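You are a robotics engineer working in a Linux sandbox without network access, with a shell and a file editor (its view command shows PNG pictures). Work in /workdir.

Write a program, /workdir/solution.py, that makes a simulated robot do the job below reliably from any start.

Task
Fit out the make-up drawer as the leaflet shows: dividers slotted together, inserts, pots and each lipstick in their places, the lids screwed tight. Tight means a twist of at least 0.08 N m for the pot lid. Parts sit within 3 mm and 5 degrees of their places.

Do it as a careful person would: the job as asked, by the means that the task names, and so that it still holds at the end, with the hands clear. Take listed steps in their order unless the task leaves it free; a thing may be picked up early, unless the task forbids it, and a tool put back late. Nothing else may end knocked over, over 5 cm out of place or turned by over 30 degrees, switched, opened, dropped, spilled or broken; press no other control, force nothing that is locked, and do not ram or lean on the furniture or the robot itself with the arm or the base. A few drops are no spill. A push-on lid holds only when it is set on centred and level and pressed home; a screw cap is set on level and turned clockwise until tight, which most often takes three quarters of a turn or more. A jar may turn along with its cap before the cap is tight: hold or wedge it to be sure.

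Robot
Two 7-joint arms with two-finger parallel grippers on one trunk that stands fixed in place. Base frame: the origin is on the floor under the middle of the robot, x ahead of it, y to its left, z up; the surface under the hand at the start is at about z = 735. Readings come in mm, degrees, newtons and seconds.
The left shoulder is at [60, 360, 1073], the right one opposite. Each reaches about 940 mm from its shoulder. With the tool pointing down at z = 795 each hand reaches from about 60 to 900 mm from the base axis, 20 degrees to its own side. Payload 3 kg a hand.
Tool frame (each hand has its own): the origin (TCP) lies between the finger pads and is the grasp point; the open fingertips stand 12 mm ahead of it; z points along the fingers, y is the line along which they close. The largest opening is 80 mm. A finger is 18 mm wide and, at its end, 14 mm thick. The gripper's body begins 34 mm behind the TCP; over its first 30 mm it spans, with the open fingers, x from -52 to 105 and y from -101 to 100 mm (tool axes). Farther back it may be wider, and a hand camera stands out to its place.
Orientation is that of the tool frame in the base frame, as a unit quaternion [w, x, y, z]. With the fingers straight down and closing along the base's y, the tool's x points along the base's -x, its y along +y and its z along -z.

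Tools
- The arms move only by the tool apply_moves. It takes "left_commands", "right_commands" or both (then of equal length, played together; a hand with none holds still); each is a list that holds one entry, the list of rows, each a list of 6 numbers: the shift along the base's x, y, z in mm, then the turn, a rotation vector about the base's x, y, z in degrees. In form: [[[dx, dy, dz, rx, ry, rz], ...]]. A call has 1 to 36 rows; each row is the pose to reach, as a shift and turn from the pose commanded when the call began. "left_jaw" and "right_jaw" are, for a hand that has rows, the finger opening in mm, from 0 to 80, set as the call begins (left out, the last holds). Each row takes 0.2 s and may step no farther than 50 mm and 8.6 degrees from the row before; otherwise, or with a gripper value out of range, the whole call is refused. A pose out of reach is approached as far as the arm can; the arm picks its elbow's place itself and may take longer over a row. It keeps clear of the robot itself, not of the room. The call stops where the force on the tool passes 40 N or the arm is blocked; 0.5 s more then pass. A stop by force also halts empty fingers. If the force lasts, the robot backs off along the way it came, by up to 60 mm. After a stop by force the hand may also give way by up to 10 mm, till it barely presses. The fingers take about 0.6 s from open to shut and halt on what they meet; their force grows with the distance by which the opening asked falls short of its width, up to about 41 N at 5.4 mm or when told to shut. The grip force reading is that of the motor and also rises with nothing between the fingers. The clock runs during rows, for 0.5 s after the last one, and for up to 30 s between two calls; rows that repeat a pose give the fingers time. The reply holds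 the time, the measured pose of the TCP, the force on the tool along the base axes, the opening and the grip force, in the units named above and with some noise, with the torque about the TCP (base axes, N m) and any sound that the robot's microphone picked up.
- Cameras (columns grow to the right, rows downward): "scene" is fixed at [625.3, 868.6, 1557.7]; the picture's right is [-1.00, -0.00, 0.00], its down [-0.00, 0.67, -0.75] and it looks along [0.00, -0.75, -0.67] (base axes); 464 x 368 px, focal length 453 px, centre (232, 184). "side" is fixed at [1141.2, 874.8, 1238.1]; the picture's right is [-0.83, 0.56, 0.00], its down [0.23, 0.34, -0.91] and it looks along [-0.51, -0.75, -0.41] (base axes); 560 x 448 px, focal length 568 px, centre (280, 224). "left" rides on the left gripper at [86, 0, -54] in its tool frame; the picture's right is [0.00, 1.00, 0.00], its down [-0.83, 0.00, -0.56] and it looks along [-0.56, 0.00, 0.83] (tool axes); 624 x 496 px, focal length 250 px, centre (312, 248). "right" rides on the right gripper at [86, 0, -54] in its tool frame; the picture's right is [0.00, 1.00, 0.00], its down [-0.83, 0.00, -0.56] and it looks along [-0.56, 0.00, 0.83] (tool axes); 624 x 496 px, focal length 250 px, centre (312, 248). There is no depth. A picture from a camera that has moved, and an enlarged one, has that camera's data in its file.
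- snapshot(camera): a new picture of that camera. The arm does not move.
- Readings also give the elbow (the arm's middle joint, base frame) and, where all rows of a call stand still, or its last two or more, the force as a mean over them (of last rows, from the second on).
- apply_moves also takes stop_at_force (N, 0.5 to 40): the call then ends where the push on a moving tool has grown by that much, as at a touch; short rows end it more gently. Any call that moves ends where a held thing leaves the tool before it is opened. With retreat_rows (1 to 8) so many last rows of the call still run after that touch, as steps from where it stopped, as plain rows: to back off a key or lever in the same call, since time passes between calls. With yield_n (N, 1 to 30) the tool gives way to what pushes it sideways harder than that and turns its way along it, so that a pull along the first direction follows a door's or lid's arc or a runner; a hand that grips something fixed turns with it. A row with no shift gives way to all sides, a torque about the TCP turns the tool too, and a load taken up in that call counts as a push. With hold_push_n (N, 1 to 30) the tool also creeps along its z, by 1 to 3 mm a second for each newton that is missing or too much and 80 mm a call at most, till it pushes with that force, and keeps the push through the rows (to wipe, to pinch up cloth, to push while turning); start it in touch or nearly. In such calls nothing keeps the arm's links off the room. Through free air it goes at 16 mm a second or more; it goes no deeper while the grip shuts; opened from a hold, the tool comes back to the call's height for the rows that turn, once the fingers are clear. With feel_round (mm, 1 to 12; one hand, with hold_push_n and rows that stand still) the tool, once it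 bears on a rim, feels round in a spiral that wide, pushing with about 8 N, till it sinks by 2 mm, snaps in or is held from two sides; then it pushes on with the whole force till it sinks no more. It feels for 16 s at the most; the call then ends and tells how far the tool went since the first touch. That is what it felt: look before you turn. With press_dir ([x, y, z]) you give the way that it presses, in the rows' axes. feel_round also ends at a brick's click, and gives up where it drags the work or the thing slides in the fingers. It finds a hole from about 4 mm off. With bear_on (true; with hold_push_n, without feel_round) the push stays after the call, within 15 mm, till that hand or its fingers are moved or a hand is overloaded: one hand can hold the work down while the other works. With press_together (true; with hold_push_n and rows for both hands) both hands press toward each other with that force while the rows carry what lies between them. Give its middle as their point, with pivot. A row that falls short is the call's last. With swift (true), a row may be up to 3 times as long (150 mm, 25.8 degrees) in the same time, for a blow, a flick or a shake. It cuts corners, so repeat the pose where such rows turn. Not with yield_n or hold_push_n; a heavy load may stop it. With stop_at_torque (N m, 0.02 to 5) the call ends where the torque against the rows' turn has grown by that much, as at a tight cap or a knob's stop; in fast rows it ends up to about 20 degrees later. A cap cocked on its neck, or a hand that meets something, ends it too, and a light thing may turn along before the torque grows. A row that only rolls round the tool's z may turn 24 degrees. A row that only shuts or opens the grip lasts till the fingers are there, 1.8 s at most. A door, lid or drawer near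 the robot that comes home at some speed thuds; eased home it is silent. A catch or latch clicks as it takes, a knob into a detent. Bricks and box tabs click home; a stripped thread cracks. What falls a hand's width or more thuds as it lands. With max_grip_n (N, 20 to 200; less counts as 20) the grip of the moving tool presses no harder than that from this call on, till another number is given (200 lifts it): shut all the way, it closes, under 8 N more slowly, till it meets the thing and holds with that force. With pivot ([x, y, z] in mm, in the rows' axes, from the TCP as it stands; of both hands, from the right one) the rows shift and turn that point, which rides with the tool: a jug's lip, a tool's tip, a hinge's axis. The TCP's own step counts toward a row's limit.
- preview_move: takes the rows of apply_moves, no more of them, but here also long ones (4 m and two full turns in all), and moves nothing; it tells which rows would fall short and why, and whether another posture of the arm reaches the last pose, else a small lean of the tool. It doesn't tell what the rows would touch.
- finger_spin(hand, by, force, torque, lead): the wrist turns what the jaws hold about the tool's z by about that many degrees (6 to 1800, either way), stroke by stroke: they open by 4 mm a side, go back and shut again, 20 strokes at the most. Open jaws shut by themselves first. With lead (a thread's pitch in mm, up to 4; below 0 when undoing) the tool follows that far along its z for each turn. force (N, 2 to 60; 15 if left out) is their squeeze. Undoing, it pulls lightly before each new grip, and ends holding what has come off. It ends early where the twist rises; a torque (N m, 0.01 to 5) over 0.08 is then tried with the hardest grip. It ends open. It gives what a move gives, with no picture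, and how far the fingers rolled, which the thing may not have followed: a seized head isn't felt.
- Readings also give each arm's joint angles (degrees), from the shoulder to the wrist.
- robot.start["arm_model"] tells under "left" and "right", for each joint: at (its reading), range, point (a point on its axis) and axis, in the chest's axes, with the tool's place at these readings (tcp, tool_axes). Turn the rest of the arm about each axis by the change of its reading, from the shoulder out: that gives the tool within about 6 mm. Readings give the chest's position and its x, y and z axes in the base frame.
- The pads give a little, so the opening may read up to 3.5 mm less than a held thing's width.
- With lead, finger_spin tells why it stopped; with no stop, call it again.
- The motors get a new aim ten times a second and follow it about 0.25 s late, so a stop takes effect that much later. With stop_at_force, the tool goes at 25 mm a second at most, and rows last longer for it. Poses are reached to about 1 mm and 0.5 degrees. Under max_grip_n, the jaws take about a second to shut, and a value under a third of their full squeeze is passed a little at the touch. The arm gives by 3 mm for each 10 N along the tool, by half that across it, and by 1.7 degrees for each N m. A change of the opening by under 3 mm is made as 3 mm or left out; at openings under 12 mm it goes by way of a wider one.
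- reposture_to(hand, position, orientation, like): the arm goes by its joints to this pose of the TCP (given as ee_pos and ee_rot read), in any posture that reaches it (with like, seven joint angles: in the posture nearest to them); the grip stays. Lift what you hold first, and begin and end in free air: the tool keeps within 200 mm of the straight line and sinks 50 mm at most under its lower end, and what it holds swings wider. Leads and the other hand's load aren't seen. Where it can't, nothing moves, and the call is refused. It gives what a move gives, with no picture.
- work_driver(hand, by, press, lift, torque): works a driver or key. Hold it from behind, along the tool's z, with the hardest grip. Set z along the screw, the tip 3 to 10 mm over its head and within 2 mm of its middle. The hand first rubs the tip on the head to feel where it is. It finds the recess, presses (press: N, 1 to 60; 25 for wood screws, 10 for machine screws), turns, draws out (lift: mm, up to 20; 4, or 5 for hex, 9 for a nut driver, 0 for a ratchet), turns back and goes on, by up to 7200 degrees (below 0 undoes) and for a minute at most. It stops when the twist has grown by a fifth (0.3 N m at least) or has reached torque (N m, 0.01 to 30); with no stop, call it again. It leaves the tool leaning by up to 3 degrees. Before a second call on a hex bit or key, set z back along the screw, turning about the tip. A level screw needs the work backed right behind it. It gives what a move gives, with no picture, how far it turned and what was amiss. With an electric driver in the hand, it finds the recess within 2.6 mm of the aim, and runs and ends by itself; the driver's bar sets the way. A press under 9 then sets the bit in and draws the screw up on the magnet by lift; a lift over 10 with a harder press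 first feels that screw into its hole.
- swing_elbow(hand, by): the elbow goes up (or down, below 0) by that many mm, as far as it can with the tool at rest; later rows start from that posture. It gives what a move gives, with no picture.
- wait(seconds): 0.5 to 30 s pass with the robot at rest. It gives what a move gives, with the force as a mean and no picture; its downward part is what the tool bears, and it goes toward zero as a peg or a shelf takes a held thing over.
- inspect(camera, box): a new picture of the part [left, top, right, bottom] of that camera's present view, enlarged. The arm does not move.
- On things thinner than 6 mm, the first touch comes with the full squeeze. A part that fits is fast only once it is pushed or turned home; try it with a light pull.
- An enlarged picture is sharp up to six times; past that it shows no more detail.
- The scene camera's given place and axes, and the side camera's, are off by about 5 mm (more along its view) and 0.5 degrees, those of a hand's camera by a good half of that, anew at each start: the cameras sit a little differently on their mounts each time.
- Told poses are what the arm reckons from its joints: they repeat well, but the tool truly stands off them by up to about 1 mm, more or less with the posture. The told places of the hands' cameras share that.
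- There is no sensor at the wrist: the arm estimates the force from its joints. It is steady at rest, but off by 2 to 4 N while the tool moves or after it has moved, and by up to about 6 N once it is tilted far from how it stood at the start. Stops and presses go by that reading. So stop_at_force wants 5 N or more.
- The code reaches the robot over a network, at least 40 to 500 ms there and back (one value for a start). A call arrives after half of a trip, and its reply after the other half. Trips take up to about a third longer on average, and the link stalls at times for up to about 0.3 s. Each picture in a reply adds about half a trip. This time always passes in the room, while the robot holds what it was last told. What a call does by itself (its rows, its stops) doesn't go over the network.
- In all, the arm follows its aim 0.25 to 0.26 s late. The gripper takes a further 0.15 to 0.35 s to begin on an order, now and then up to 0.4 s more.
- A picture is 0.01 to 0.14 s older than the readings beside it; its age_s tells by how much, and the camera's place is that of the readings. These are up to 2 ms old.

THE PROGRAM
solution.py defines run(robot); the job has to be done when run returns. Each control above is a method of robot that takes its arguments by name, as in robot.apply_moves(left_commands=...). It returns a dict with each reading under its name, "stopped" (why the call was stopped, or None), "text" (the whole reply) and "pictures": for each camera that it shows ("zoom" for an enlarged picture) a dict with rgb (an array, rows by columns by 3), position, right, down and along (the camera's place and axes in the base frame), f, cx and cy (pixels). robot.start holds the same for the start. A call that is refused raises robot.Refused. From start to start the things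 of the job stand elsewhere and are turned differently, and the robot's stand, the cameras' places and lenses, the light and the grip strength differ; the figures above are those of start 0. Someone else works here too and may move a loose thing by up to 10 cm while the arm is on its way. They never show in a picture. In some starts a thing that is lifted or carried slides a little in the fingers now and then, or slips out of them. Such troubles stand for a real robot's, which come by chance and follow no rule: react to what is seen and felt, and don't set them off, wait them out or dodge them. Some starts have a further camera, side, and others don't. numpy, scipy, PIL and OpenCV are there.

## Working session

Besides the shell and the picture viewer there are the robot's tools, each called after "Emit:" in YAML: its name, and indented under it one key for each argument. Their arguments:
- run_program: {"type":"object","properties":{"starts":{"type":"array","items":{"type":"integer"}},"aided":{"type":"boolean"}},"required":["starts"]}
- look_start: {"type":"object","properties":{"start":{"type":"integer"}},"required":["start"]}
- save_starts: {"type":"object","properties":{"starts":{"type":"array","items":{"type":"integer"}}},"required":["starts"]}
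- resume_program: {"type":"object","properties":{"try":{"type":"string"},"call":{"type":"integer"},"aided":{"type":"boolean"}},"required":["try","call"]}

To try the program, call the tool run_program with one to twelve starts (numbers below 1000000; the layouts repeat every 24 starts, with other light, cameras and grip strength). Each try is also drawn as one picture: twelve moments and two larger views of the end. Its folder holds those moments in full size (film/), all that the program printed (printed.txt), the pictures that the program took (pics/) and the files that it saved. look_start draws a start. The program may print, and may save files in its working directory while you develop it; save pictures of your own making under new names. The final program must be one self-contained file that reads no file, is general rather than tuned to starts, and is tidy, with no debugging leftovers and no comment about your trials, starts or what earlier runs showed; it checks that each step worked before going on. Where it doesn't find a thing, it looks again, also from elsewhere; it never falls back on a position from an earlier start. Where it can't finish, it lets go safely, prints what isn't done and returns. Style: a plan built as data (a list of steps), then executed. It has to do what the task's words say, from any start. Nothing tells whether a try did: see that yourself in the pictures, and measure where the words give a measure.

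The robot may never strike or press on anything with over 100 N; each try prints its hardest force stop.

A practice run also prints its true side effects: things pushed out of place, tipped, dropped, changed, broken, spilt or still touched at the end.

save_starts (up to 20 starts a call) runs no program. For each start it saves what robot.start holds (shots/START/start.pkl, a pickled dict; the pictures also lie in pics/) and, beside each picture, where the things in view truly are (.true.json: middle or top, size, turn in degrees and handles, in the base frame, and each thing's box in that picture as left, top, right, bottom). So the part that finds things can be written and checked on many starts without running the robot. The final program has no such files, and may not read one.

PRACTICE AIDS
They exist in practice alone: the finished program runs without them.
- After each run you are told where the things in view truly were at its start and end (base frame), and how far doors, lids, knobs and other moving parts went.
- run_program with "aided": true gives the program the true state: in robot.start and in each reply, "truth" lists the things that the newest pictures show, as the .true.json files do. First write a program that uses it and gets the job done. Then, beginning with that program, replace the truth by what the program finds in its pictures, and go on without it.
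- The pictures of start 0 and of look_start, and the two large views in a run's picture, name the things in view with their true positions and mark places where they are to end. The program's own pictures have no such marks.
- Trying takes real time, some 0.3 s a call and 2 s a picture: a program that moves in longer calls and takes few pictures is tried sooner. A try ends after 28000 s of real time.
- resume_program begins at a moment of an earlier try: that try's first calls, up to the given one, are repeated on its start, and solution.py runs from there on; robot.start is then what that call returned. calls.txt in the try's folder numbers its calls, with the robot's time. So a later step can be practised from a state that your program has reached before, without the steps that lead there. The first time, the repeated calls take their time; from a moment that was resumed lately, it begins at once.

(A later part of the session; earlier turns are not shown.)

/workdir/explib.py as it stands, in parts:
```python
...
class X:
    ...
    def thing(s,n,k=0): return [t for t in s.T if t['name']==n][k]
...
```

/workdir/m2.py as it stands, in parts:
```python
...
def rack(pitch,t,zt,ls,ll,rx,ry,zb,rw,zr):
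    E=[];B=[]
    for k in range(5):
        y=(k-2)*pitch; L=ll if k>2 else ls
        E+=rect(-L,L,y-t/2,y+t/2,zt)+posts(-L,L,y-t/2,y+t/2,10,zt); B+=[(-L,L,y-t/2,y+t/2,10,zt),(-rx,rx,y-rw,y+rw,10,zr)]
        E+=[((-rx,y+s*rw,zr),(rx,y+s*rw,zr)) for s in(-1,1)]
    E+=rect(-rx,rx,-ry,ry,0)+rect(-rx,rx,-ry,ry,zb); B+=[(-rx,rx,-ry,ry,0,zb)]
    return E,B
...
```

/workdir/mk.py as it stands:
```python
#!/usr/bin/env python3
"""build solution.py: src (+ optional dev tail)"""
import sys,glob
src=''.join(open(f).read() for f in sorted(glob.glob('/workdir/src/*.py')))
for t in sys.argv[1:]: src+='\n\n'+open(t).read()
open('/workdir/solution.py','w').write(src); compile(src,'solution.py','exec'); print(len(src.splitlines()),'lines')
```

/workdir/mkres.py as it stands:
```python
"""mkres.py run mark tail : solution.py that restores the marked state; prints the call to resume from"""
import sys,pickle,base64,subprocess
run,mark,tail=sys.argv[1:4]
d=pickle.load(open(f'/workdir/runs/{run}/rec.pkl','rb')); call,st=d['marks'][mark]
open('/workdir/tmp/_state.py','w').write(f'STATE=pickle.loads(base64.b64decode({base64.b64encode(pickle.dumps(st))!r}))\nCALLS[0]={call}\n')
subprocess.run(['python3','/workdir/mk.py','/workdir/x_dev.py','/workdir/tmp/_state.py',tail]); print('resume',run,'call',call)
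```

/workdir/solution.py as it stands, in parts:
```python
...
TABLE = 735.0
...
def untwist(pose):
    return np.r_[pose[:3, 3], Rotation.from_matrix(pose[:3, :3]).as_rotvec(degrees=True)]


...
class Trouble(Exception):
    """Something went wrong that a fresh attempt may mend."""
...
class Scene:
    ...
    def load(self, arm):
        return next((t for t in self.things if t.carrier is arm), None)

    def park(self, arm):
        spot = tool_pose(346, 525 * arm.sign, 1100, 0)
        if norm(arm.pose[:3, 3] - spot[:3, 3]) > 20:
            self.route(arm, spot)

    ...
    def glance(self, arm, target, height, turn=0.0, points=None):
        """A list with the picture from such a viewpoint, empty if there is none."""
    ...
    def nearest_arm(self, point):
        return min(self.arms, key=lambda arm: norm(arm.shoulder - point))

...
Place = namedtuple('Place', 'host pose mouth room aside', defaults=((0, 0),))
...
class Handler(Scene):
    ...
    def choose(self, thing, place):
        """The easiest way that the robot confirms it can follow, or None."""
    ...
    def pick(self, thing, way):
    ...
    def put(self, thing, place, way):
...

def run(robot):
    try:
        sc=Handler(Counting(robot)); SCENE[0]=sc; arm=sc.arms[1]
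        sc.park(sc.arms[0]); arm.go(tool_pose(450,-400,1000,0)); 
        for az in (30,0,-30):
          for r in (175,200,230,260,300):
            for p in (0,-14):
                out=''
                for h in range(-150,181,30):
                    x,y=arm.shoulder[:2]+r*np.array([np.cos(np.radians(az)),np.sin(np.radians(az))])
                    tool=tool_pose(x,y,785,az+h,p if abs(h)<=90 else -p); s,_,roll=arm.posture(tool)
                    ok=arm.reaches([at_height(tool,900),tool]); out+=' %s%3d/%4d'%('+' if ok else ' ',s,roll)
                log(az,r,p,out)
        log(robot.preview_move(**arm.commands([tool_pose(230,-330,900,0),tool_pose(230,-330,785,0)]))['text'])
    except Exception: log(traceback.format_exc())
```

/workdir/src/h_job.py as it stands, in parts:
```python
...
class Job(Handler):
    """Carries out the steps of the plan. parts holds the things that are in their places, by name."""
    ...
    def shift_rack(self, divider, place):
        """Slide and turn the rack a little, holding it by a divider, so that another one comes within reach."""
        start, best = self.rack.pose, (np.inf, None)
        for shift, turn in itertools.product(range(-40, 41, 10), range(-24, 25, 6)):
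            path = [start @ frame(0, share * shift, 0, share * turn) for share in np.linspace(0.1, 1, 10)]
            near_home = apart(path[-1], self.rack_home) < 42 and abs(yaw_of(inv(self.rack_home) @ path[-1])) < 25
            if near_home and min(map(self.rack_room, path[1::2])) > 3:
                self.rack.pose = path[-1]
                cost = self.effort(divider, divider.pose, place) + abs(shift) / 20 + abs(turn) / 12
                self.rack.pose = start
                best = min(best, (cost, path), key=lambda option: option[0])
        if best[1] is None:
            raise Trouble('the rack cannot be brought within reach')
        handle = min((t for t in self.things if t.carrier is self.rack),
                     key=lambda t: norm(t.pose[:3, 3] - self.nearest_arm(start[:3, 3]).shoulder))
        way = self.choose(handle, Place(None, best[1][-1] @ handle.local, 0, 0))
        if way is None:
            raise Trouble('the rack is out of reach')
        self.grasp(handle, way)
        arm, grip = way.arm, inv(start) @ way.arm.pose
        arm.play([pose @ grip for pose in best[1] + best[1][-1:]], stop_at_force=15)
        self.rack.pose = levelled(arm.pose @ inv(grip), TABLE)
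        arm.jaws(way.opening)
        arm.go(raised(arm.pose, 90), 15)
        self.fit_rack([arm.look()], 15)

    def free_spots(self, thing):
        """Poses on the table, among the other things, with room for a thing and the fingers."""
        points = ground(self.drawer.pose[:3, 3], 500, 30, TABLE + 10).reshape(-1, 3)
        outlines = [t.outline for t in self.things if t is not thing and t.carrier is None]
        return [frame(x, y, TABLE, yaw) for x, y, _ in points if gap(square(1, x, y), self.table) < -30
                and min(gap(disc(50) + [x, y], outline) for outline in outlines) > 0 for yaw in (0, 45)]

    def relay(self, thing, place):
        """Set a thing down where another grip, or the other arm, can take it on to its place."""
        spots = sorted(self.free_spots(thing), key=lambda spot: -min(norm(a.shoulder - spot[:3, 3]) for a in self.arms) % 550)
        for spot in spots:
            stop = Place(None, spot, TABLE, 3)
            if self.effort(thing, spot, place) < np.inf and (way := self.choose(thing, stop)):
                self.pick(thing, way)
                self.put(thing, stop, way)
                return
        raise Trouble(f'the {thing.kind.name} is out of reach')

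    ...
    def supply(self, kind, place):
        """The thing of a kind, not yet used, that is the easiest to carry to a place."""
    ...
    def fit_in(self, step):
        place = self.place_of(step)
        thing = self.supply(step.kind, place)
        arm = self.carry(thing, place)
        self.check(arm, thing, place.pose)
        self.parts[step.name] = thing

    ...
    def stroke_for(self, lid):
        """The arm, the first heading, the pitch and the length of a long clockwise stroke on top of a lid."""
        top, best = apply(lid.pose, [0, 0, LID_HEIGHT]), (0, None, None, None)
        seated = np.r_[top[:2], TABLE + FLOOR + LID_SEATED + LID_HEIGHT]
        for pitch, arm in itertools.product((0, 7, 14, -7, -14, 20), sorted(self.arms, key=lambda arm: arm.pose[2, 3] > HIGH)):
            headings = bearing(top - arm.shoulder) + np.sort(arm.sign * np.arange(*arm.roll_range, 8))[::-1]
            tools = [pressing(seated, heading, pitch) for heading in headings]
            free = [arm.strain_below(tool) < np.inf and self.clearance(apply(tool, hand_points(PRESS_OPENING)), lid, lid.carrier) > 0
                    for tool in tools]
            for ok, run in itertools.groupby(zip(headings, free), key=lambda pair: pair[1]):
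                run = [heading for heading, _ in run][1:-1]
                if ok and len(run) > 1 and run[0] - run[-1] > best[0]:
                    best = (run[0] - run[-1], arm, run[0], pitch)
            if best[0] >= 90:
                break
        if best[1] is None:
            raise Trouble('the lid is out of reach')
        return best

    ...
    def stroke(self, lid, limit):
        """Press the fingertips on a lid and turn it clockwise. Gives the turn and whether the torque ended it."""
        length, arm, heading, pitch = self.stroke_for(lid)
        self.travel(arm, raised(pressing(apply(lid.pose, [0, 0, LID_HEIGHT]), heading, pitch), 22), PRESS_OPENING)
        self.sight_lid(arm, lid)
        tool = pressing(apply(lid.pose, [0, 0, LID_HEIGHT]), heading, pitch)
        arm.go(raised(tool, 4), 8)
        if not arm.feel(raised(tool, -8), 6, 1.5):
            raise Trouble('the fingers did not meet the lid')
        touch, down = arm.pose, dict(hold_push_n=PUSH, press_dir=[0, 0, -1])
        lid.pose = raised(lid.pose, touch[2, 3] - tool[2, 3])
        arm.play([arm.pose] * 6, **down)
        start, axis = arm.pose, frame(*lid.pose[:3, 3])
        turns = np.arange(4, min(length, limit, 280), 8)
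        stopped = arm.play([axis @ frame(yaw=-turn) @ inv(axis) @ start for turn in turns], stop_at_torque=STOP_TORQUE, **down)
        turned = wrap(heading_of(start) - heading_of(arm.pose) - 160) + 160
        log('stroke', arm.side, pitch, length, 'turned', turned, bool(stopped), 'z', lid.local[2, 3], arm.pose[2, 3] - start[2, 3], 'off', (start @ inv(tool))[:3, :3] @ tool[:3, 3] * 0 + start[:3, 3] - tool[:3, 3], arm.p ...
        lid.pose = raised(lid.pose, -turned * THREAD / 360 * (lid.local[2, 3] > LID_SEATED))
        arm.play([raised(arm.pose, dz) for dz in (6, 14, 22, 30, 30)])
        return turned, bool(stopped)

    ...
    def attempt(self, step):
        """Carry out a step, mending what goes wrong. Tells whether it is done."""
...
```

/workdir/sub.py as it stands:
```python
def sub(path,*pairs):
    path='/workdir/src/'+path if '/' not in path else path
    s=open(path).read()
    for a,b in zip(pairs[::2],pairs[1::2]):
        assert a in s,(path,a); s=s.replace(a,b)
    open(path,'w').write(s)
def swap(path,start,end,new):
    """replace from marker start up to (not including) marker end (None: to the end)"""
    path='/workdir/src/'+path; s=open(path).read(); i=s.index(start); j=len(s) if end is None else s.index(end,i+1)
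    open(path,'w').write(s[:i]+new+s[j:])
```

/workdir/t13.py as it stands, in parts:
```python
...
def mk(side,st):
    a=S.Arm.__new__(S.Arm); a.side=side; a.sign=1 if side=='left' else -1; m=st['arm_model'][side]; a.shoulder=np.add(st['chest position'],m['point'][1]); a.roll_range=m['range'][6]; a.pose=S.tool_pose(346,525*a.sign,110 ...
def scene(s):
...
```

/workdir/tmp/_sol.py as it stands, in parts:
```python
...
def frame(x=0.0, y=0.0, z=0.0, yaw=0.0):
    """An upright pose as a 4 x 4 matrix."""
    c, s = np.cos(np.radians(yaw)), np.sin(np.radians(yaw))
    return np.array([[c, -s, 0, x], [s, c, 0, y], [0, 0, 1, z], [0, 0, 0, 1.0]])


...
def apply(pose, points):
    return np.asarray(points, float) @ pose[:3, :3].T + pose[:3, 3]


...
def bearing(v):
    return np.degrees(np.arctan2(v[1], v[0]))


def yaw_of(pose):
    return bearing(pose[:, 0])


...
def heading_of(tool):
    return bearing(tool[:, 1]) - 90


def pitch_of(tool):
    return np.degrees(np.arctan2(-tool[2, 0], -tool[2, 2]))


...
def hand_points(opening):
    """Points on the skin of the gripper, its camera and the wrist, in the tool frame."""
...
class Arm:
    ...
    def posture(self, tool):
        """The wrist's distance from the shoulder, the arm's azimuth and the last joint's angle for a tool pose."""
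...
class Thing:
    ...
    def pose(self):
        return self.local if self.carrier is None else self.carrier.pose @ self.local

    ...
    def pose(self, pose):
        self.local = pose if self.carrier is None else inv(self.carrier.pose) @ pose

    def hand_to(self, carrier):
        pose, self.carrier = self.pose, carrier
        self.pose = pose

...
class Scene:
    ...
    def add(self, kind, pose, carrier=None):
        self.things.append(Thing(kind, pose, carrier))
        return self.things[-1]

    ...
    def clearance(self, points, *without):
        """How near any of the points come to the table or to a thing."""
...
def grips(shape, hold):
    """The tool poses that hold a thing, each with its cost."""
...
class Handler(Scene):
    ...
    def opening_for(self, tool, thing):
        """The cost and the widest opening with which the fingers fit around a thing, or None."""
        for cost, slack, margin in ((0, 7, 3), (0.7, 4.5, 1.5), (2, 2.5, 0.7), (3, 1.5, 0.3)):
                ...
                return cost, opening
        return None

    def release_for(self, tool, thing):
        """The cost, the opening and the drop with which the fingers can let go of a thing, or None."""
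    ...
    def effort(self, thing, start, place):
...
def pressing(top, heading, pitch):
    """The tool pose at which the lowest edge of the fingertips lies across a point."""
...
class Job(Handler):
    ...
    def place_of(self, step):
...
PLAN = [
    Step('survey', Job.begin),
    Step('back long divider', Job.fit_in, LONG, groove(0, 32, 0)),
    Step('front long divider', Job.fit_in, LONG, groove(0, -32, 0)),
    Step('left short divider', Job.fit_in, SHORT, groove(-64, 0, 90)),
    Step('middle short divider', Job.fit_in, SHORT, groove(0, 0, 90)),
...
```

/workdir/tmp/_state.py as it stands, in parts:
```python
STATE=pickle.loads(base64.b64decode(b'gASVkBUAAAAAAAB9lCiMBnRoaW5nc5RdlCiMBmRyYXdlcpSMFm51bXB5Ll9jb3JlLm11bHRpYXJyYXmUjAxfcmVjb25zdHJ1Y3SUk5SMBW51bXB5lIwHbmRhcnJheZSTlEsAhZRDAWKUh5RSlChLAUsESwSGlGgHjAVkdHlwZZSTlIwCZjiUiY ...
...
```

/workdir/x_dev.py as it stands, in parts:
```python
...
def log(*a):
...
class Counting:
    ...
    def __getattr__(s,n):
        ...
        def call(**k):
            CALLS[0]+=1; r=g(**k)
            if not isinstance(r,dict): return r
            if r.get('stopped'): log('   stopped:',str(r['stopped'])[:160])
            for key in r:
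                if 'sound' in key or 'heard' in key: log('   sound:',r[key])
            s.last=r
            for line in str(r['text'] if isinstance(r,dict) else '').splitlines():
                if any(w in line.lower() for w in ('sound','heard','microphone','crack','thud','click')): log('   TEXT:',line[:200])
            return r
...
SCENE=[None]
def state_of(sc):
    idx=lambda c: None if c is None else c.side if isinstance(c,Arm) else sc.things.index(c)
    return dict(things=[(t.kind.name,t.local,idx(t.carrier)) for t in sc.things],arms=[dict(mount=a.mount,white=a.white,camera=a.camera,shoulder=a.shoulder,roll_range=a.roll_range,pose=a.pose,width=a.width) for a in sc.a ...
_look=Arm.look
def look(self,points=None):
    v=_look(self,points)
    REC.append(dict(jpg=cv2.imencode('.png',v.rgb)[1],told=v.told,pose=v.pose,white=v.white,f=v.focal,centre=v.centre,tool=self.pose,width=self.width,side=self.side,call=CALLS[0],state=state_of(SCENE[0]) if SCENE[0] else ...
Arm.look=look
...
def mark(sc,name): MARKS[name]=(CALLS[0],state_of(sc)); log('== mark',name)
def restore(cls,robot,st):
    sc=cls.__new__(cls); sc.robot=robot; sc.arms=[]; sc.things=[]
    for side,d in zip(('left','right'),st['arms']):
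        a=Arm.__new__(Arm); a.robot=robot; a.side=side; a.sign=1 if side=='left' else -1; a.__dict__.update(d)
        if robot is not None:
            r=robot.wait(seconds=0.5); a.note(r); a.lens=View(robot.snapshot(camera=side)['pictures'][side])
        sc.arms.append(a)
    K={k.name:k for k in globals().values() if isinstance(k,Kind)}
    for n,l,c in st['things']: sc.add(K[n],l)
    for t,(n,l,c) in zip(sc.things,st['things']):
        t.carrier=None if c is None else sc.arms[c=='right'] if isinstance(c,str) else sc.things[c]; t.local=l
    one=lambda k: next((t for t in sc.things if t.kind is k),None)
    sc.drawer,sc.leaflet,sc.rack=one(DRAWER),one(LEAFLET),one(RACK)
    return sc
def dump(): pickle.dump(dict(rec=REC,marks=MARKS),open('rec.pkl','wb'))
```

```bash
cd /workdir && cat > t14.py <<'EOF'
from t13 import *
for s in (3,11,16,17):
    j=scene(s)
    for step in S.PLAN[1:8]:
        pl=j.place_of(step); t=[t for t in j.things if t.kind is step.kind and t not in j.parts.values()][0]; t.hand_to(pl.host); t.local=pl.pose; j.parts[step.name]=t
    step=S.PLAN[8]; pl=j.place_of(step); t=[t for t in j.things if t.kind is S.STAND][0]
    print(s,t.pose[:2,3],S.yaw_of(t.pose),j.drawer.pose[:2,3],S.yaw_of(j.drawer.pose))
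    for a in j.arms:
        for c,g in S.grips(t.shape,t.kind.hold):
            if round(S.pitch_of(g)) in (0,-14,14):
                tk,lv=t.pose@g,j.drawer.pose@pl.pose@g
                print('  ',a.side,round(S.heading_of(g)),round(S.pitch_of(g)),np.round(a.posture(tk))[[0,2]],j.opening_for(tk,t),np.round(a.posture(lv))[[0,2]],j.release_for(lv,t)) if s==3 else 0
for s in (1,7,16):
    j=scene(s); pot=j.add(S.POT,j.drawer.pose@S.frame(-96,64,6),j.drawer); lid=j.add(S.LID,pot.pose@S.frame(z=26.1),pot); top=S.apply(lid.pose,[0,0,15])
    for a in j.arms:
      for p in (0,7,10,14,17,20):
        hs=np.arange(-90,91,15); az=S.bearing(top-a.shoulder); T=[S.pressing(top,az+h,p) for h in hs]
        print(s,a.side,p,' '.join('%d/%.0f'%(a.posture(t)[0],j.clearance(S.apply(t,S.hand_points(20)),lid,pot)) for t in T)) if a.posture(T[6])[0]<730 else 0
EOF
python3 t14.py
```

```text
3 [ 659. -288.] -39.0 [685.5 117.5] -135.0
   left 0 -14 [852.   8.] (0, 71) [ 643. -110.] None
   left 0 0 [800.   8.] (0, 71) [ 660. -114.] None
   left 0 14 [755.   9.] (0, 71) [ 682. -118.] None
   left 90 -14 [795.  95.] (0, 71) [708. -23.] (1.3333333333333333, 65, 4)
   left 90 0 [800.  98.] (0, 71) [660. -24.] (0.6666666666666666, 65, 2)
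   left 90 14 [809. 102.] (0, 71) [619. -26.] (1.3333333333333333, 65, 4)
   left -180 -14 [ 755. -171.] (0, 71) [682.  62.] None
   left -180 0 [ 800. -172.] (0, 71) [660.  66.] None
   left -180 14 [ 852. -172.] (0, 71) [643.  70.] None
   left -90 -14 [809. -78.] (0, 71) [ 619. -206.] (1.3333333333333333, 65, 4)
   left -90 0 [800. -82.] (0, 71) [ 660. -204.] (0.6666666666666666, 65, 2)
   left -90 14 [795. -85.] (0, 71) [ 708. -203.] (1.3333333333333333, 65, 4)
   right 0 -14 [560.  43.] (0, 71) [ 702. -193.] None
   right 0 0 [523.  46.] (0, 71) [ 746. -192.] None
   right 0 14 [494.  50.] (0, 71) [ 798. -191.] None
   right 90 -14 [561. -41.] (0, 71) [758.  75.] (1.3333333333333333, 65, 4)
   right 90 0 [523. -44.] (0, 71) [746.  78.] (0.6666666666666666, 65, 2)
   right 90 14 [493. -48.] (0, 71) [738.  82.] (1.3333333333333333, 65, 4)
   right -180 -14 [ 494. -130.] (0, 71) [798. -11.] None
   right -180 0 [ 523. -134.] (0, 71) [746. -12.] None
   right -180 14 [ 560. -137.] (0, 71) [702. -13.] None
   right -90 -14 [493. 132.] (0, 71) [738. -98.] (1.3333333333333333, 65, 4)
   right -90 0 [ 523. -224.] (0, 71) [ 746. -102.] (0.6666666666666666, 65, 2)
   right -90 14 [ 561. -221.] (0, 71) [ 758. -105.] (1.3333333333333333, 65, 4)
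11 [ 629. -222.] -49.00000000000001 [699.9   96.07] -141.0
16 [ 621. -184.] -45.0 [718.99  33.02] -133.0
17 [ 641. -328.] 55.0 [684.75  61.76] -134.0
1 left 0 729/4 729/5 729/5 729/4 729/5 729/5 729/4 729/5 729/5 729/4 729/5 729/5 729/4
1 left 7 730/1 725/0 721/1 718/4 716/6 714/4 714/1 714/0 716/0 718/1 721/4 725/6 730/4
1 left 10 730/1 723/0 716/1 711/5 707/6 704/4 704/1 704/0 707/0 711/1 716/4 723/6 730/4
1 left 14 731/1 720/0 710/2 702/5 696/5 692/4 691/1 692/0 696/0 702/1 710/4 720/5 731/5
1 left 17 732/1 718/1 706/2 696/5 688/5 684/4 682/1 684/1 688/1 696/1 706/4 718/5 732/5
1 left 20 733/1 717/1 702/2 690/5 681/5 676/4 674/1 676/1 681/1 690/1 702/4 717/5 733/5
1 right 20 787/6 770/5 756/3 744/1 735/1 729/1 727/2 729/5 735/5 744/4 756/1 770/1 787/2
7 left 7 744/1 740/0 736/1 733/4 730/6 729/4 728/1 729/0 730/0 733/1 736/3 740/6 744/5
7 left 10 745/1 738/0 731/1 726/4 722/6 719/4 718/1 719/0 722/0 726/1 731/3 738/5 745/5
7 left 14 746/1 735/0 725/1 717/4 711/6 707/4 706/1 707/0 711/0 717/1 725/3 735/5 746/5
7 left 17 746/2 733/1 721/1 711/4 703/5 698/5 697/2 698/1 703/1 711/1 721/3 733/5 746/6
7 left 20 748/2 731/1 717/2 705/5 696/5 690/5 689/2 690/1 696/1 705/1 717/4 731/5 748/6
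7 right 14 769/6 758/5 748/3 740/1 734/0 730/0 729/2 730/5 734/6 740/4 748/1 758/0 769/2
7 right 17 770/6 756/5 744/3 734/1 726/1 721/1 720/2 721/5 726/5 734/4 744/1 756/1 770/2
7 right 20 771/6 754/5 740/3 728/1 719/1 713/1 712/2 713/5 719/5 728/4 740/2 754/1 771/2
16 left 7 743/1 738/0 734/1 731/4 729/6 727/4 727/1 727/0 729/0 731/1 734/4 738/6 743/5
16 left 10 743/1 736/0 730/1 724/4 720/6 717/4 717/1 717/0 720/0 724/1 730/4 736/5 743/5
16 left 14 744/1 733/0 723/1 715/5 709/5 705/4 704/1 705/0 709/0 715/1 723/4 733/5 744/5
16 left 17 745/1 731/1 719/2 709/5 701/5 697/4 695/1 697/1 701/1 709/1 719/4 731/5 745/5
16 left 20 746/1 730/1 715/2 703/5 694/5 689/4 687/1 689/1 694/1 703/1 715/4 730/5 746/6
```

```bash
cd /workdir && python3 - <<'EOF'
from sub import sub, swap
swap('h_job.py','        spots = sorted(self.free_spots','        raise Trouble(f\'the {thing.kind.name} is out of reach\')','''        stops = [Place(None, spot, TABLE, 3) for spot in self.free_spots(thing)]
        costs = [self.effort(thing, thing.pose, stop) + self.effort(thing, stop.pose, place) for stop in stops]
        for k in np.argsort(costs)[:5]:
            if costs[k] < np.inf and (way := self.choose(thing, stops[k])):
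                log('relay to', stops[k].pose[:2, 3], costs[k], len(stops))
                self.pick(thing, way)
                self.put(thing, stops[k], way)
                return
''')
sub('h_job.py',"500, 30, TABLE + 10)","500, 20, TABLE + 10)", "(0, 7, 14, -7, -14, 20)","(0, 7, -7, 14, -14, 17, 20)", "best[0] >= 90","best[0] >= 70",
 "'off', (start @ inv(tool))[:3, :3] @ tool[:3, 3] * 0 + start[:3, 3] - tool[:3, 3]","'off', start[:3, 3] - tool[:3, 3]",
 "        handle = min(","        log('shift rack', best[0], untwist(inv(start) @ best[1][-1]))\n        handle = min(")
s=open('x_dev.py').read()
s=s.replace("return dict(things=[(t.kind.name,t.local,idx(t.carrier)) for t in sc.things],","return dict(things=[(t.kind.name,t.local,idx(t.carrier)) for t in sc.things],gripped=[getattr(t,'gripped',None) for t in sc.things],parts={n:sc.things.index(t) for n,t in getattr(sc,'parts',{}).items() if t in sc.things},extra={k:getattr(sc,k,None) for k in ('table','rack_home')},")
s=s.replace("    return sc\ndef dump","    sc.missing=[]; sc.parts={n:sc.things[i] for n,i in st.get('parts',{}).items()}; sc.__dict__.update(st.get('extra',{}))\n    for t,g in zip(sc.things,st.get('gripped',[])): t.gripped=g\n    return sc\ndef dump")
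s=s.replace("idx=lambda c: None if c is None else c.side if isinstance(c,Arm) else sc.things.index(c)","idx=lambda c: c.side if isinstance(c,Arm) else sc.things.index(c) if c in sc.things else None")
s=s.replace("cv2.imencode('.png',v.rgb)[1]","cv2.imencode('.jpg',v.rgb,[1,97])[1]")
s=s.replace("if r.get('stopped'): log(","if r.get('stopped') and 'as was asked' not in str(r['stopped']): log(")
open('x_dev.py','w').write(s)
open('x_run.py','w').write('''def run(robot):
    t0=time.time(); G=globals(); fails=[]
    try:
        sc=restore(Job,Counting(robot),STATE) if 'STATE' in G else Job(Counting(robot)); SCENE[0]=sc
        for n,step in enumerate(PLAN):
            if not G.get('FIRST',0)<=n<G.get('LAST',99): continue
            mark(sc,f's{n}'); log('#### STEP',n,step.name,step.action.__name__,round(time.time()-t0))
            if step.place and step.place.host not in sc.parts or step.action in (Job.tighten,Job.centre) and step.name not in sc.parts or not sc.attempt(step):
                fails.append(step.name); log('FAILED',step.name)
                if n<6: break
        mark(sc,'end')
        if 'LAST' not in G: sc.glance(sc.nearest_arm(sc.drawer.pose[:3,3]),sc.drawer.pose[:3,3],TABLE+220)
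        for arm in sc.arms: sc.park(arm)
    except Exception: log(traceback.format_exc()); print('CRASH')
    print('fails',fails,'calls',CALLS[0],'pics',len(REC),'time',round(time.time()-t0)); dump()
''')
open('mkres.py','w').write('''"""mkres.py run step [last] [tail]: solution.py that restores the state before a step; prints the call to resume from"""
import sys,pickle,base64,subprocess
run,n=sys.argv[1],sys.argv[2]; rest=sys.argv[3:]
d=pickle.load(open(f'/workdir/runs/{run}/rec.pkl','rb')); call,st=d['marks']['s'+n if n.isdigit() else n]
last=[f'LAST={a}\\n' for a in rest if a.isdigit()]; tail=[a for a in rest if not a.isdigit()] or ['/workdir/x_run.py']
open('/workdir/tmp/_state.py','w').write(f'STATE=pickle.loads(base64.b64decode({base64.b64encode(pickle.dumps(st))!r}))\\nCALLS[0]={call}\\nFIRST={n if n.isdigit() else 0}\\n'+''.join(last))
subprocess.run(['python3','/workdir/mk.py','/workdir/x_dev.py','/workdir/tmp/_state.py']+tail); print('resume',run,'call',call)
''')
EOF
cat > t15.py <<'EOF'
from t13 import *
S.log=lambda *a: print(*[np.round(x,1) if isinstance(x,(np.ndarray,float)) else x for x in a])
class Done(Exception): pass
def stop(*a): raise Done
for s,n in ((2,1),(8,2),(3,8),(11,8)):
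    j=scene(s); t0=time.time(); j.park=lambda a:None; j.grasp=stop
    for a in j.arms: a.reaches=lambda w:True
    for step in S.PLAN[1:n]:
        pl=j.place_of(step); t=j.supply(step.kind,pl); t.hand_to(pl.host); t.local=pl.pose; j.parts[step.name]=t
    step=S.PLAN[n]; print('--',s,step.name)
    try: j.fit_in(step)
    except Done: print(time.time()-t0)
    except S.Trouble as e: print(e)
EOF
python3 t15.py
```

```text
-- 2 back long divider
shift rack 6.8 [  0. -40.   0.   0.   0.  12.]
way short divider right cost 2.3 at [ 9. -0.] pitch -7 stretch 641 601 18 13 0
0.6528365612030029
-- 8 front long divider
shift rack 8.0 [ 0. -0.  0.  0.  0. 24.]
way short divider left cost 3.6 at [-58.   0.] pitch 0 stretch 664 675 18 13 0
1.021838665008545
-- 3 lipstick stand
way lipstick stand right cost 1.4 at [-0.  0.] pitch 0 stretch 523 387 71 65 0
relay to [ 445.5 -102.5] 5.1 140
13.455966711044312
-- 11 lipstick stand
way lipstick stand right cost 1.6 at [-0.  0.] pitch 0 stretch 506 448 71 65 0
relay to [ 539.9 -143.9] 6.7 66
8.230413675308228
```

```bash
cd /workdir && python3 - <<'EOF'
from sub import sub, swap
sub('h_job.py',"                cost = self.effort(divider, divider.pose, place) + abs(shift) / 20 + abs(turn) / 12\n","                cost = max(self.effort(t, t.pose, place) for t in wanted) + abs(shift) / 20 + abs(turn) / 12\n",
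"        start, best = self.rack.pose, (np.inf, None)\n","        start, best = self.rack.pose, (np.inf, None)\n        wanted = [t for t in self.things if t.carrier is self.rack and t.kind is divider.kind]\n")
EOF
python3 t15.py | head -6; python3 mk.py x_dev.py x_run.py
```

```text
-- 2 back long divider
shift rack 10.6 [  0. -30.   0.   0.   0.  24.]
way short divider right cost 1.4 at [10. -0.] pitch 0 stretch 643 626 18 13 0
0.9567174911499023
-- 8 front long divider
shift rack 8.0 [ 0. -0.  0.  0.  0. 24.]
1609 lines
```

Emit:
run_program:
  starts: [14,0]

```text
start 14: the program ran to its end; ended at 1557 s after 1123 calls; force stops 1, the hardest at 40 N; side effects: none; picture: runs/028_start14/film.png
truly, at the start (base frame, mm): make-up drawer middle [564.0, 485.0, 769.0], turned -90.0 degrees; long divider middle [508.0, 848.0, 759.0], turned 2.0 degrees; long divider middle [509.0, 813.0, 759.0], turned 2.0 degrees; short divider middle [510.0, 778.0, 759.0], turned 2.0 degrees; short divider middle [511.0, 743.0, 759.0], turned 2.0 degrees; short divider middle [512.0, 708.0, 759.0], turned 2.0 degrees; lipstick stand middle [610.0, 261.0, 755.0], turned -108.0 degrees; ring pad middle [718.0, 191.0, 755.0], turned -76.0 degrees; pin caddy middle [484.0, 267.0, 754.0], turned -141.0 degrees; red lipstick middle [354.0, 467.0, 760.0], turned 36.0 degrees; orange lipstick middle [382.0, 121.0, 760.0], turned -177.0 degrees; black lipstick middle [607.0, 196.0, 760.0], turned -62.0 degrees; blue lipstick middle [410.0, 294.0, 760.0], turned 107.0 degrees; square pot middle [359.0, 180.0, 753.0], turned -74.0 degrees; square pot middle [450.0, 152.0, 753.0], turned -72.0 degrees; square pot middle [543.0, 143.0, 753.0], turned -87.0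 degrees
truly, at the end (base frame, mm): make-up drawer middle [565.0, 486.0, 769.0], turned -90.0 degrees; long divider middle [618.0, 487.0, 755.0], turned -90.0 degrees; long divider middle [555.0, 487.0, 755.0], turned -90.0 degrees; short divider middle [586.0, 423.0, 755.0], turned 0.0 degrees; short divider middle [587.0, 486.0, 755.0], turned 0.0 degrees; short divider middle [587.0, 550.0, 755.0], turned 0.0 degrees; lipstick stand middle [651.0, 519.0, 761.0], turned -90.0 degrees; ring pad middle [587.0, 454.0, 761.0], turned -90.0 degrees; pin caddy middle [521.0, 517.0, 760.0], turned -89.0 degrees; red lipstick middle [638.0, 533.0, 772.0], turned 0.0 degrees; orange lipstick middle [637.0, 505.0, 772.0], turned -90.0 degrees; black lipstick middle [664.0, 532.0, 778.0], turned 1.0 degrees; blue lipstick middle [438.0, 303.0, 743.0], turned 106.0 degrees; square pot middle [523.0, 391.0, 759.0], turned 0.0 degrees; square pot middle [650.0, 583.0, 759.0], turned 0.0 degrees; square pot middle [521.0, 582.0, 759.0], turned 0.0 degrees
blue lipstick: the left arm was stopped on its way
blue lipstick: the fingers did not close on the blue lipstick
blue lipstick: not where it was: blue lipstick
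blue lipstick: no blue lipstick is to be found
blue lipstick: no blue lipstick is to be found
blue lipstick: no blue lipstick is to be found
front left pot: the left arm was stopped on its way
front right pot: the left arm was stopped on its way
front right pot: the left arm was stopped on its way
back left lid: the left arm was stopped on its way
back left pot: the closed pot is out of reach
back left pot: the pot has been set anew
front left pot: the pot has been set anew
front right pot: the pot has been set anew
fails ['blue lipstick'] calls 1123 pics 389 time 987

start 0: the program ran to its end; ended at 137 s after 96 calls; force stops 0; side effects: none; picture: runs/028_start0/film.png
truly, at the start (base frame, mm): make-up drawer middle [658.0, 58.0, 769.0], turned -132.0 degrees; long divider middle [947.0, 310.0, 759.0], turned -47.0 degrees; long divider middle [922.0, 286.0, 759.0], turned -47.0 degrees; short divider middle [896.0, 263.0, 759.0], turned -47.0 degrees; short divider middle [870.0, 239.0, 759.0], turned -47.0 degrees; short divider middle [844.0, 215.0, 759.0], turned -47.0 degrees; lipstick stand middle [587.0, -165.0, 755.0], turned -116.0 degrees; ring pad middle [653.0, -245.0, 755.0], turned 143.0 degrees; pin caddy middle [482.0, -65.0, 754.0], turned 116.0 degrees; red lipstick middle [410.0, -90.0, 760.0], turned 60.0 degrees; orange lipstick middle [551.0, 196.0, 760.0], turned 70.0 degrees; black lipstick middle [346.0, -8.0, 760.0], turned -85.0 degrees; blue lipstick middle [489.0, 146.0, 760.0], turned -112.0 degrees; square pot middle [302.0, -64.0, 753.0], turned 133.0 degrees; square pot middle [442.0, -151.0, 753.0], turned -148.0 degrees; square pot middle [496.0, -216.0, 753.0], turned 152.0 degrees
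truly, at the end (base frame, mm): make-up drawer middle [658.0, 58.0, 769.0], turned -132.0 degrees; long divider middle [948.0, 310.0, 759.0], turned -47.0 degrees; long divider middle [920.0, 287.0, 759.0], turned -47.0 degrees; short divider middle [896.0, 262.0, 759.0], turned -47.0 degrees; short divider middle [870.0, 239.0, 759.0], turned -47.0 degrees; short divider middle [845.0, 215.0, 759.0], turned -47.0 degrees; lipstick stand middle [587.0, -165.0, 755.0], turned -116.0 degrees; ring pad middle [653.0, -245.0, 755.0], turned 143.0 degrees; pin caddy middle [482.0, -65.0, 754.0], turned 116.0 degrees; red lipstick middle [410.0, -90.0, 760.0], turned 60.0 degrees; orange lipstick middle [551.0, 196.0, 760.0], turned 70.0 degrees; black lipstick middle [346.0, -8.0, 760.0], turned -85.0 degrees; blue lipstick middle [489.0, 146.0, 760.0], turned -112.0 degrees; square pot middle [302.0, -64.0, 753.0], turned 133.0 degrees; square pot middle [442.0, -151.0, 753.0], turned -148.0 degrees; square pot middle [496.0, -216.0, 753.0], turned 152.0 degrees
back long divider: the left arm was stopped on its way
CRASH
fails [] calls 96 pics 29 time 70
```

```bash
cd /workdir && cut -c1-330 runs/028_start0/log.txt | grep -v '^ ' | tail -22; echo; grep -E 'TROUBLE|stopped|TEXT|sound|SLID|way|down|check|TIGHT|sought' runs/028_start14/log.txt | cut -c1-200 | head -100
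```

```text
[2/0] == mark s0
[2/0] #### STEP 0 survey begin 1
[73/22] == mark s1
[73/22] #### STEP 1 back long divider fit_in 54
[75/22] way long divider left cost 7.84 at [-96.95   0.  ] pitch 7 stretch 699 681 18 13 0
[78/24] host rack [ 0.38 -0.66  0.49 -0.06 -0.01  0.05] 0.84 805
[78/24] relook long divider [-0.22  0.04  0.   -0.   -0.   -0.01] 0.98 188
[80/25] host rack [ 0.53  0.22  0.57  0.02  0.02 -0.03] 0.91 602
[80/25] relook long divider [-0.23 -0.01 -0.    0.   -0.    0.01] 0.95 188
[82/25] grip long divider 3.1 [-0.56 -0.83  0.02  0.37  0.33  0.02]
[83/25]    stopped: stopped in row 6 (left hand): the held thing left the tool; the commanded pose is now the measured one
[83/25] TROUBLE back long divider the left arm was stopped on its way
[96/29] Traceback (most recent call last):
TypeError: 'NoneType' object is not iterable


[80/22] way long divider left cost 1.38 at [-0.  0.] pitch 0 stretch 582 492 18 13 0
[103/33] down True 0.05 [ 0.06  0.95  0.06  0.47 -0.04 -0.09] [-0.4  0.3  1.3]
[107/35] check long divider [-0.34 -0.15  0.57  0.    0.03 -0.1 ] 0.94 312
[108/35] way long divider left cost 0.4 at [-0.  0.] pitch 0 stretch 558 431 18 13 0
[129/44] down True 0.19 [-0.24  0.65  0.19 -0.09  0.15  0.04] [0.1 0.5 2.3]
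[133/46] check long divider [-1.15  0.22  0.54  0.    0.04 -0.01] 0.94 316
[134/46] way short divider left cost 0.36 at [-10.   0.] pitch 0 stretch 483 471 18 13 0
[152/53] down True -0.07 [ 0.53 -0.   -0.07 -0.17 -0.02  0.02] [0.8 0.6 1.9]
[156/55] check short divider [-3.    0.14  0.27 -0.    0.02  0.08] 1. 168
[157/55] way short divider left cost 0.42 at [-10.   0.] pitch 0 stretch 504 452 18 13 0
[175/62] down True 0.3 [ 0.07 -0.46  0.3  -0.11  0.13 -0.12] [0.4 0.2 1.6]
[179/64] check short divider [-3.   -0.12  0.28  0.    0.02 -0.19] 1. 168
[180/64] way short divider left cost 0.48 at [-10.   0.] pitch 0 stretch 527 442 18 13 0
[198/71] down True 0.34 [ 0.17 -0.94  0.34 -0.26  0.07 -0.09] [0.1 0.7 0.9]
[202/73] check short divider [-3.   -0.22  0.29  0.    0.02 -0.04] 1. 168
[203/73] way pin caddy left cost 0.13 at [0. 0.] pitch 0 stretch 356 409 71 65 0
[224/82] down True 0.29 [-0.51 -0.55  0.29 -0.14  0.09  0.09] [0.6 1.2 1.4]
[228/84] check pin caddy [-0.82  1.18  1.21 -0.04 -0.01  0.11] 0.98 310
[229/84] way ring pad left cost 1.59 at [0. 0.] pitch 0 stretch 598 454 71 65 4
[250/93] down False 0.97 [-0.81 -0.88  4.97  0.23  0.15 -0.11] [-0.5  1.4  1.7]
[254/95] check ring pad [-0.21  2.77  0.32 -0.02 -0.07  0.23] 0.8 152
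[255/95] way lipstick stand left cost 0.71 at [-0. -0.] pitch 0 stretch 479 530 71 65 2
[269/100] load SLID [-0.97 -0.1  -0.06 -0.08  0.34 -0.05] 0.46 [-0.67 -0.13  5.58 -0.    0.59  0.01] 0.93 642 56.4
[272/102] load SLID [-0.99 -0.1   0.01 -0.05  0.36 -0.12] 0.51 [-0.58 -0.13  5.62  0.04  0.26  0.08] 0.88 642 56.4
[275/104] load SLID [-1.02 -0.1  -0.01 -0.07  0.41 -0.13] 0.48 [-0.54 -0.14  5.54 -0.02  0.38  0.05] 0.88 642 56.4
[276/104] down False 0.1 [-0.    0.52  2.1  -0.29  0.15  0.26] [1.2 0.8 0.4]
[280/106] check lipstick stand [ 0.53 -0.43  0.64 -0.3   0.03  0.18] 0.98 580
[281/106] way red lipstick left cost 2.69 at [1.77 0.  ] pitch -14 stretch 285 569 30 24 0
[301/115] down False -1.15 [ 1.24  0.03 -1.14 -0.05  0.12 -0.15] [-0.4  0.   5.8]
[305/117] check red lipstick [ 0.49  0.52 -0.4  -0.1   0.02 -0.07] 0.96 140
[306/117] way orange lipstick left cost 0.23 at [ 0. -0.] pitch 0 stretch 322 510 30 24 0
[330/128] down True 0.44 [-0.01 -0.13  0.44  0.04 -0.08 -0.21] [0.9 1.1 1.1]
[334/130] check orange lipstick [ 0.08  0.71  0.39  0.11  0.02 -4.23] 0.86 138
[335/130] way black lipstick left cost 0.22 at [0. 0.] pitch 0 stretch 488 543 30 24 0
[351/137] load SLID [ 0.62 -0.14  0.35  0.28  0.25  0.94] 0.93 [-1.44 -0.03  1.98  0.34  1.77  0.91] 0.99 120 16.1
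[358/141] down True 1.17 [-0.49 -1.47  1.17 -0.26 -0.03  0.01] [-0.4  1.2  2.2]
[362/143] check black lipstick [-0.46 -0.61 -0.53  0.03  0.04 -0.27] 0.95 138
[363/143] way blue lipstick left cost 2.73 at [0. 0.] pitch 0 stretch 278 536 30 24 4
[372/146]    stopped: stopped in row 3 (left hand): the held thing left the tool; the commanded pose is now the measured one
[372/146] TROUBLE blue lipstick the left arm was stopped on its way
[385/150] sought blue lipstick True [29.39 11.08  2.8 ]
[386/150] way blue lipstick left cost 1.52 at [ 0. -0.] pitch 0 stretch 306 536 30 24 4
[395/153] TROUBLE blue lipstick the fingers did not close on the blue lipstick
[397/153] way blue lipstick left cost 1.6 at [0. 0.] pitch 0 stretch 304 536 30 24 4
[402/156] TROUBLE blue lipstick not where it was: blue lipstick
[412/159] sought blue lipstick False [-61.35 106.81   0.  ]
[454/171] TROUBLE blue lipstick no blue lipstick is to be found
[497/183] TROUBLE blue lipstick no blue lipstick is to be found
[537/195] TROUBLE blue lipstick no blue lipstick is to be found
[539/195] way pot left cost 1.46 at [-0.  0.] pitch 0 stretch 365 550 47 36. 0
[559/204] down True 0.11 [-0.09 -1.07  0.11  0.21 -0.02  0.21] [0.8 0.7 1.2]
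[563/206] check pot [-0.3  -0.48 -0.01  0.05  0.06  0.23] 0.93 328
[564/206] way pot left cost 0.48 at [-0.  0.] pitch 0 stretch 537 510 47 36. 0
[585/215] down True 0.79 [ 0.79  0.33  0.79  0.11  0.07 -0.36] [0.1 1.4 1. ]
[589/217] check pot [-0.59  0.23 -0.    0.03  0.03 -0.27] 0.97 324
[590/217] way pot left cost 0.55 at [-0.  0.] pitch 0 stretch 449 434 47 36. 0
[601/220]    stopped: stopped in row 4 (left hand): the held thing left the tool; the commanded pose is now the measured one
[601/220] TROUBLE front left pot the left arm was stopped on its way
[614/224] sought pot True [  1.52 -50.39   3.1 ]
[615/224] way pot left cost 0.5 at [-0.  0.] pitch 0 stretch 423 434 47 36. 0
[635/233] down True 0.3 [ 0.09 -0.05  0.3   0.17 -0.08 -0.07] [-1.2  0.2  2.7]
[639/235] check pot [-0.3   1.08 -0.35  0.03  0.12  0.01] 0.97 260
[640/235] way pot left cost 1.67 at [ 0.76 -0.76] pitch -7 stretch 297 401 47 36. 0
[649/238]    stopped: stopped in row 6 (left hand): the held thing left the tool; the commanded pose is now the measured one
[649/238] TROUBLE front right pot the left arm was stopped on its way
[662/242] sought pot True [ 6.26 -5.2  -7.9 ]
[663/242] way pot left cost 1.54 at [ 0.76 -0.76] pitch -7 stretch 306 401 47 36. 0
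[672/245]    stopped: stopped in row 4 (left hand): the held thing left the tool; the commanded pose is now the measured one
[672/245] TROUBLE front right pot the left arm was stopped on its way
[685/249] sought pot True [-12.12  -9.5   -7.51]
[686/249] way pot left cost 1.44 at [ 0.76 -0.76] pitch -7 stretch 301 401 47 36. 0
[706/258] down True -0.46 [ 0.09 -0.71 -0.46  0.09  0.13 -0.44] [0.9 1.4 1.6]
[710/260] check pot [ 0.16  0.26 -0.29  0.18  0.09 -0.32] 0.97 210
[711/260] way lid left cost 1.11 at [-0. -5.] pitch 0 stretch 391 541 54 43. 2
[723/263]    stopped: stopped in row 3 (left hand): the held thing left the tool; the commanded pose is now the measured one
[723/263] TROUBLE back left lid the left arm was stopped on its way
[726/264]    stopped: stopped in row 1 (left hand): the force on the tool passed its limit at 40 N (the readings are from after the stop); the commanded pose is now the measured one
[737/267] sought lid True [ 0.64  2.7  -6.48]
[738/267] way lid left cost 1.12 at [-0. -5.] pitch 0 stretch 393 541 54 43. 2
[772/284] down False -0.91 [ 1.05  0.48  1.09 -0.34 -0.1  -0.3 ] [0.5 0.3 1. ]
[776/286] check lid [ 0.23  0.33  1.59 -0.05 -0.04 -0.  ] 0.88 144
[803/289]    stopped: stopped in row 24 (left hand): the torque grew by the amount asked; the commanded pose is now the measured one
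[813/290]    stopped: stopped in row 3 (left hand): the torque grew by the amount asked; the commanded pose is now the measured one
[814/290] TIGHT after 731.02
[816/292] check closed pot [ 2.85 -1.84  0.52 -0.01 -0.08 -0.14] 0.89 225
[816/292] TROUBLE back left pot the closed pot is out of reach
[819/294] check closed pot [ 2.43 -1.82  0.39  0.01  0.06 -0.43] 0.94 268
[820/294] way closed pot left cost 6.18 at [-4.95  4.95] pitch 0 stretch 545 542 43. 48 9
[841/303] down False 0.25 [ 0.62 -0.15  9.25 -0.09  0.09 -0.3 ] [0.9 0.8 0.9]
[843/303] TROUBLE back left pot the pot has been set anew
[846/305] check closed pot [ 0.66 -0.03  0.71 -0.14 -0.23  0.43] 0.82 244
[847/305] way lid left cost 0.43 at [-5.  0.] pitch 0 stretch 337 505 54 43. 0
[865/312] down True 0.87 [ 0.13 -0.27  0.87  0.14  0.48  0.18] [0.1 0.3 1.7]
[869/314] check lid [-1.01 -1.09  0.38  0.02  0.18 -0.  ] 0.86 144
[897/317]    stopped: stopped in row 23 (left hand): the torque grew by the amount asked; the commanded pose is now the measured one
[907/318]    stopped: stopped in row 3 (left hand): the torque grew by the amount asked; the commanded pose is now the measured one
[908/318] TIGHT after 727.59
[910/320] check closed pot [ 0.08  1.3   0.75 -0.35 -0.11 -2.62] 0.86 230
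[911/320] way lid left cost 2.75 at [7.13 0.  ] pitch -14 stretch 306 451 54 43. 0
[942/335] down True 0.98 [ 0.85 -0.16  0.98 -0.06 -0.   -0.45] [0.  0.5 1.3]
```

```bash
cd /workdir && grep -nE 'left the tool' -B2 runs/028_start14/log.txt | cut -c1-170; tail -12 runs/028_start0/log.txt | cut -c1-200; grep -E 'stroke' runs/028_start14/log.txt | cut -c1-200; grep -E '^\[(9[4-9][0-9]|1[0-9]{3})/' runs/028_start14/log.txt | grep -E 'check|way|TROUBLE' | cut -c1-160
```

```text
235-[368/146] relook blue lipstick [-0.24 -0.4  -0.    0.    0.   -2.47] 0.96 127
236-[370/146] grip blue lipstick 16.1 [ 0.22 -0.3  -0.1  -0.16 -0.02 -0.18]
237:[372/146]    stopped: stopped in row 3 (left hand): the held thing left the tool; the commanded pose is now the measured one
--
308-[596/220] relook pot [ 0.12 -0.24 -0.    0.    0.    0.02] 0.98 249
309-[598/220] grip pot 30.7 [-0.41  0.67 -0.4   0.21 -0.08  0.29]
310:[601/220]    stopped: stopped in row 4 (left hand): the held thing left the tool; the commanded pose is now the measured one
--
334-[646/238] relook pot [-0.05  0.05 -0.    0.    0.   -0.02] 0.98 249
335-[648/238] grip pot 30.7 [-0.55 -0.24 -0.44 -0.19  0.04  0.26]
336:[649/238]    stopped: stopped in row 6 (left hand): the held thing left the tool; the commanded pose is now the measured one
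--
342-[668/245] relook pot [ 0.26 -0.08 -0.    0.    0.   -0.05] 0.98 249
343-[670/245] grip pot 30.7 [-1.02 -0.28 -1.   -0.18 -0.22  0.01]
344:[672/245]    stopped: stopped in row 4 (left hand): the held thing left the tool; the commanded pose is now the measured one
--
369-[719/263] relook lid [ 0.2  -0.38  0.   -0.    0.   -0.  ] 0.99 71
370-[721/263] grip lid 39. [ 0.22 -0.69 -0.5  -0.22  0.26 -0.18]
371:[723/263]    stopped: stopped in row 3 (left hand): the held thing left the tool; the commanded pose is now the measured one
    return any([self.add(kind, pose) for pose in self.find(kind, views, centre, 150, 1)])
                                                 ~~~~~~~~~^^^^^^^^^^^^^^^^^^^^^^^^^^^^^
  File "solution.py", line 1038, in find
    for pose, match in self.candidates(kind, views, centre, half, count + 2, *without):
                       ~~~~~~~~~~~~~~~^^^^^^^^^^^^^^^^^^^^^^^^^^^^^^^^^^^^^^^^^^^^^^^^
  File "solution.py", line 1004, in candidates
    return scan(kind, views, centre, half, step, yaws, count, [t.outline for t in known], big)
  File "solution.py", line 660, in scan
    margin = step * int(max(abs(m[2]).max() for m in kind.marks) * 1.42 / step + 1)
                                                     ^^^^^^^^^^
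TypeError: 'NoneType' object is not iterable

[783/287] stroke left 0 280. turned 276.12 False z 31.31 -1.6 off [2.12 0.8  0.51] [ 1.   -2.58] [-3.5 -4.4 24.8]
[793/288] stroke left 0 280. turned 275.99 False z 29.71 -1.2 off [ 2.    0.79 -0.44] [ 1.28 -1.57] [-0.1 -4.6 23.7]
[803/289] stroke left 0 280. turned 173.63 True z 28.21 -0.5 off [ 2.02  0.19 -0.44] [ 4.31 -1.46] [-0.9 -0.2  3.8]
[813/290] stroke left 0 280. turned 5.28 True z 27.11 0.2 off [ 1.67  0.8  -0.18] [ 2.24 -1.14] [-0.2 -0.4  3.6]
[877/315] stroke left 0 280. turned 275.84 False z 29.85 -1.5 off [ 2.18 -0.23 -1.05] [ 1.55 -1.16] [ 1.3 -2.8 24. ]
[887/316] stroke left 0 280. turned 276.38 False z 28.25 -1.5 off [ 1.79  0.69 -0.24] [ 1.09 -1.95] [-0.2 -2.  24. ]
[897/317] stroke left 0 280. turned 168.81 True z 26.55 -1.1 off [ 1.79  0.1  -0.04] [ 2.73 -0.92] [-0.5  0.7  2.4]
[907/318] stroke left 0 280. turned 6.57 True z 25.75 0.2 off [ 1.88  0.07 -0.01] [1.4  0.32] [0.7 0.5 3.1]
[954/338] stroke left 0 280. turned 276.44 False z 30.91 -1.8 off [1.39 0.88 0.11] [ 2.   -1.68] [ 0.5 -2.9 24.7]
[964/339] stroke left 0 280. turned 276.29 False z 29.21 -1.6 off [ 1.12  0.59 -0.44] [ 0.97 -0.66] [-3.3 -2.8 23.4]
[974/340] stroke left 0 280. turned 181.69 True z 27.71 -0.7 off [ 1.07  1.14 -0.24] [ 4.26 -2.44] [-0.7 -1.   5.6]
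[984/341] stroke left 0 280. turned 2.26 True z 26.71 0.1 off [ 1.87  1.06 -0.04] [1.06 0.28] [-1.6  0.3  1.4]
[1057/372] stroke left 0 280. turned 275.88 False z 28.59 -1.8 off [ 1.33  0.49 -2.21] [ 2.09 -1.74] [ 4.7 -1.7 24. ]
[1067/373] stroke left 0 280. turned 276.47 False z 27.19 -1.7 off [ 1.69  0.44 -0.14] [ 0.36 -1.16] [-1.6  0.5 26. ]
[1077/374] stroke left 0 280. turned 185.2 True z 25.69 -1.1 off [ 1.48  0.28 -0.14] [ 1.56 -0.41] [0.7 0.8 0.8]
[1087/375] stroke left 0 280. turned 1.06 True z 24.59 0.1 off [ 1.67  0.43 -1.3 ] [ 0.69 -0.37] [-0.8 -0.5  4. ]
[946/337] check lid [ 1.06  0.13  1.01 -0.    0.1   0.  ] 0.84 140
[987/343] check closed pot [ 0.16  0.06  0.04  0.1   0.2  -5.49] 0.86 278
[988/343] way closed pot left cost 4.55 at [-4.95 -4.95] pitch 0 stretch 434 435 43. 48 4
[1012/352] TROUBLE front left pot the pot has been set anew
[1015/354] check closed pot [-0.11  0.97 -0.07  0.23 -0.17  0.18] 0.92 246
[1016/354] way lid left cost 3.7 at [8.15 0.  ] pitch -21 stretch 303 448 54 43. 0
[1050/371] check lid [-0.34  0.24  0.27 -0.04  0.15  0.  ] 0.88 140
[1090/377] check closed pot [ 0.29 -0.55  0.47 -0.59  0.45 -5.26] 0.91 226
[1091/377] way closed pot left cost 3.21 at [ 5.71 -5.71] pitch 7 stretch 410 408 45. 48 0
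[1115/386] TROUBLE front right pot the pot has been set anew
[1118/388] check closed pot [ 0.63 -0.7   0.05 -0.18 -0.16  0.16] 0.83 336
```

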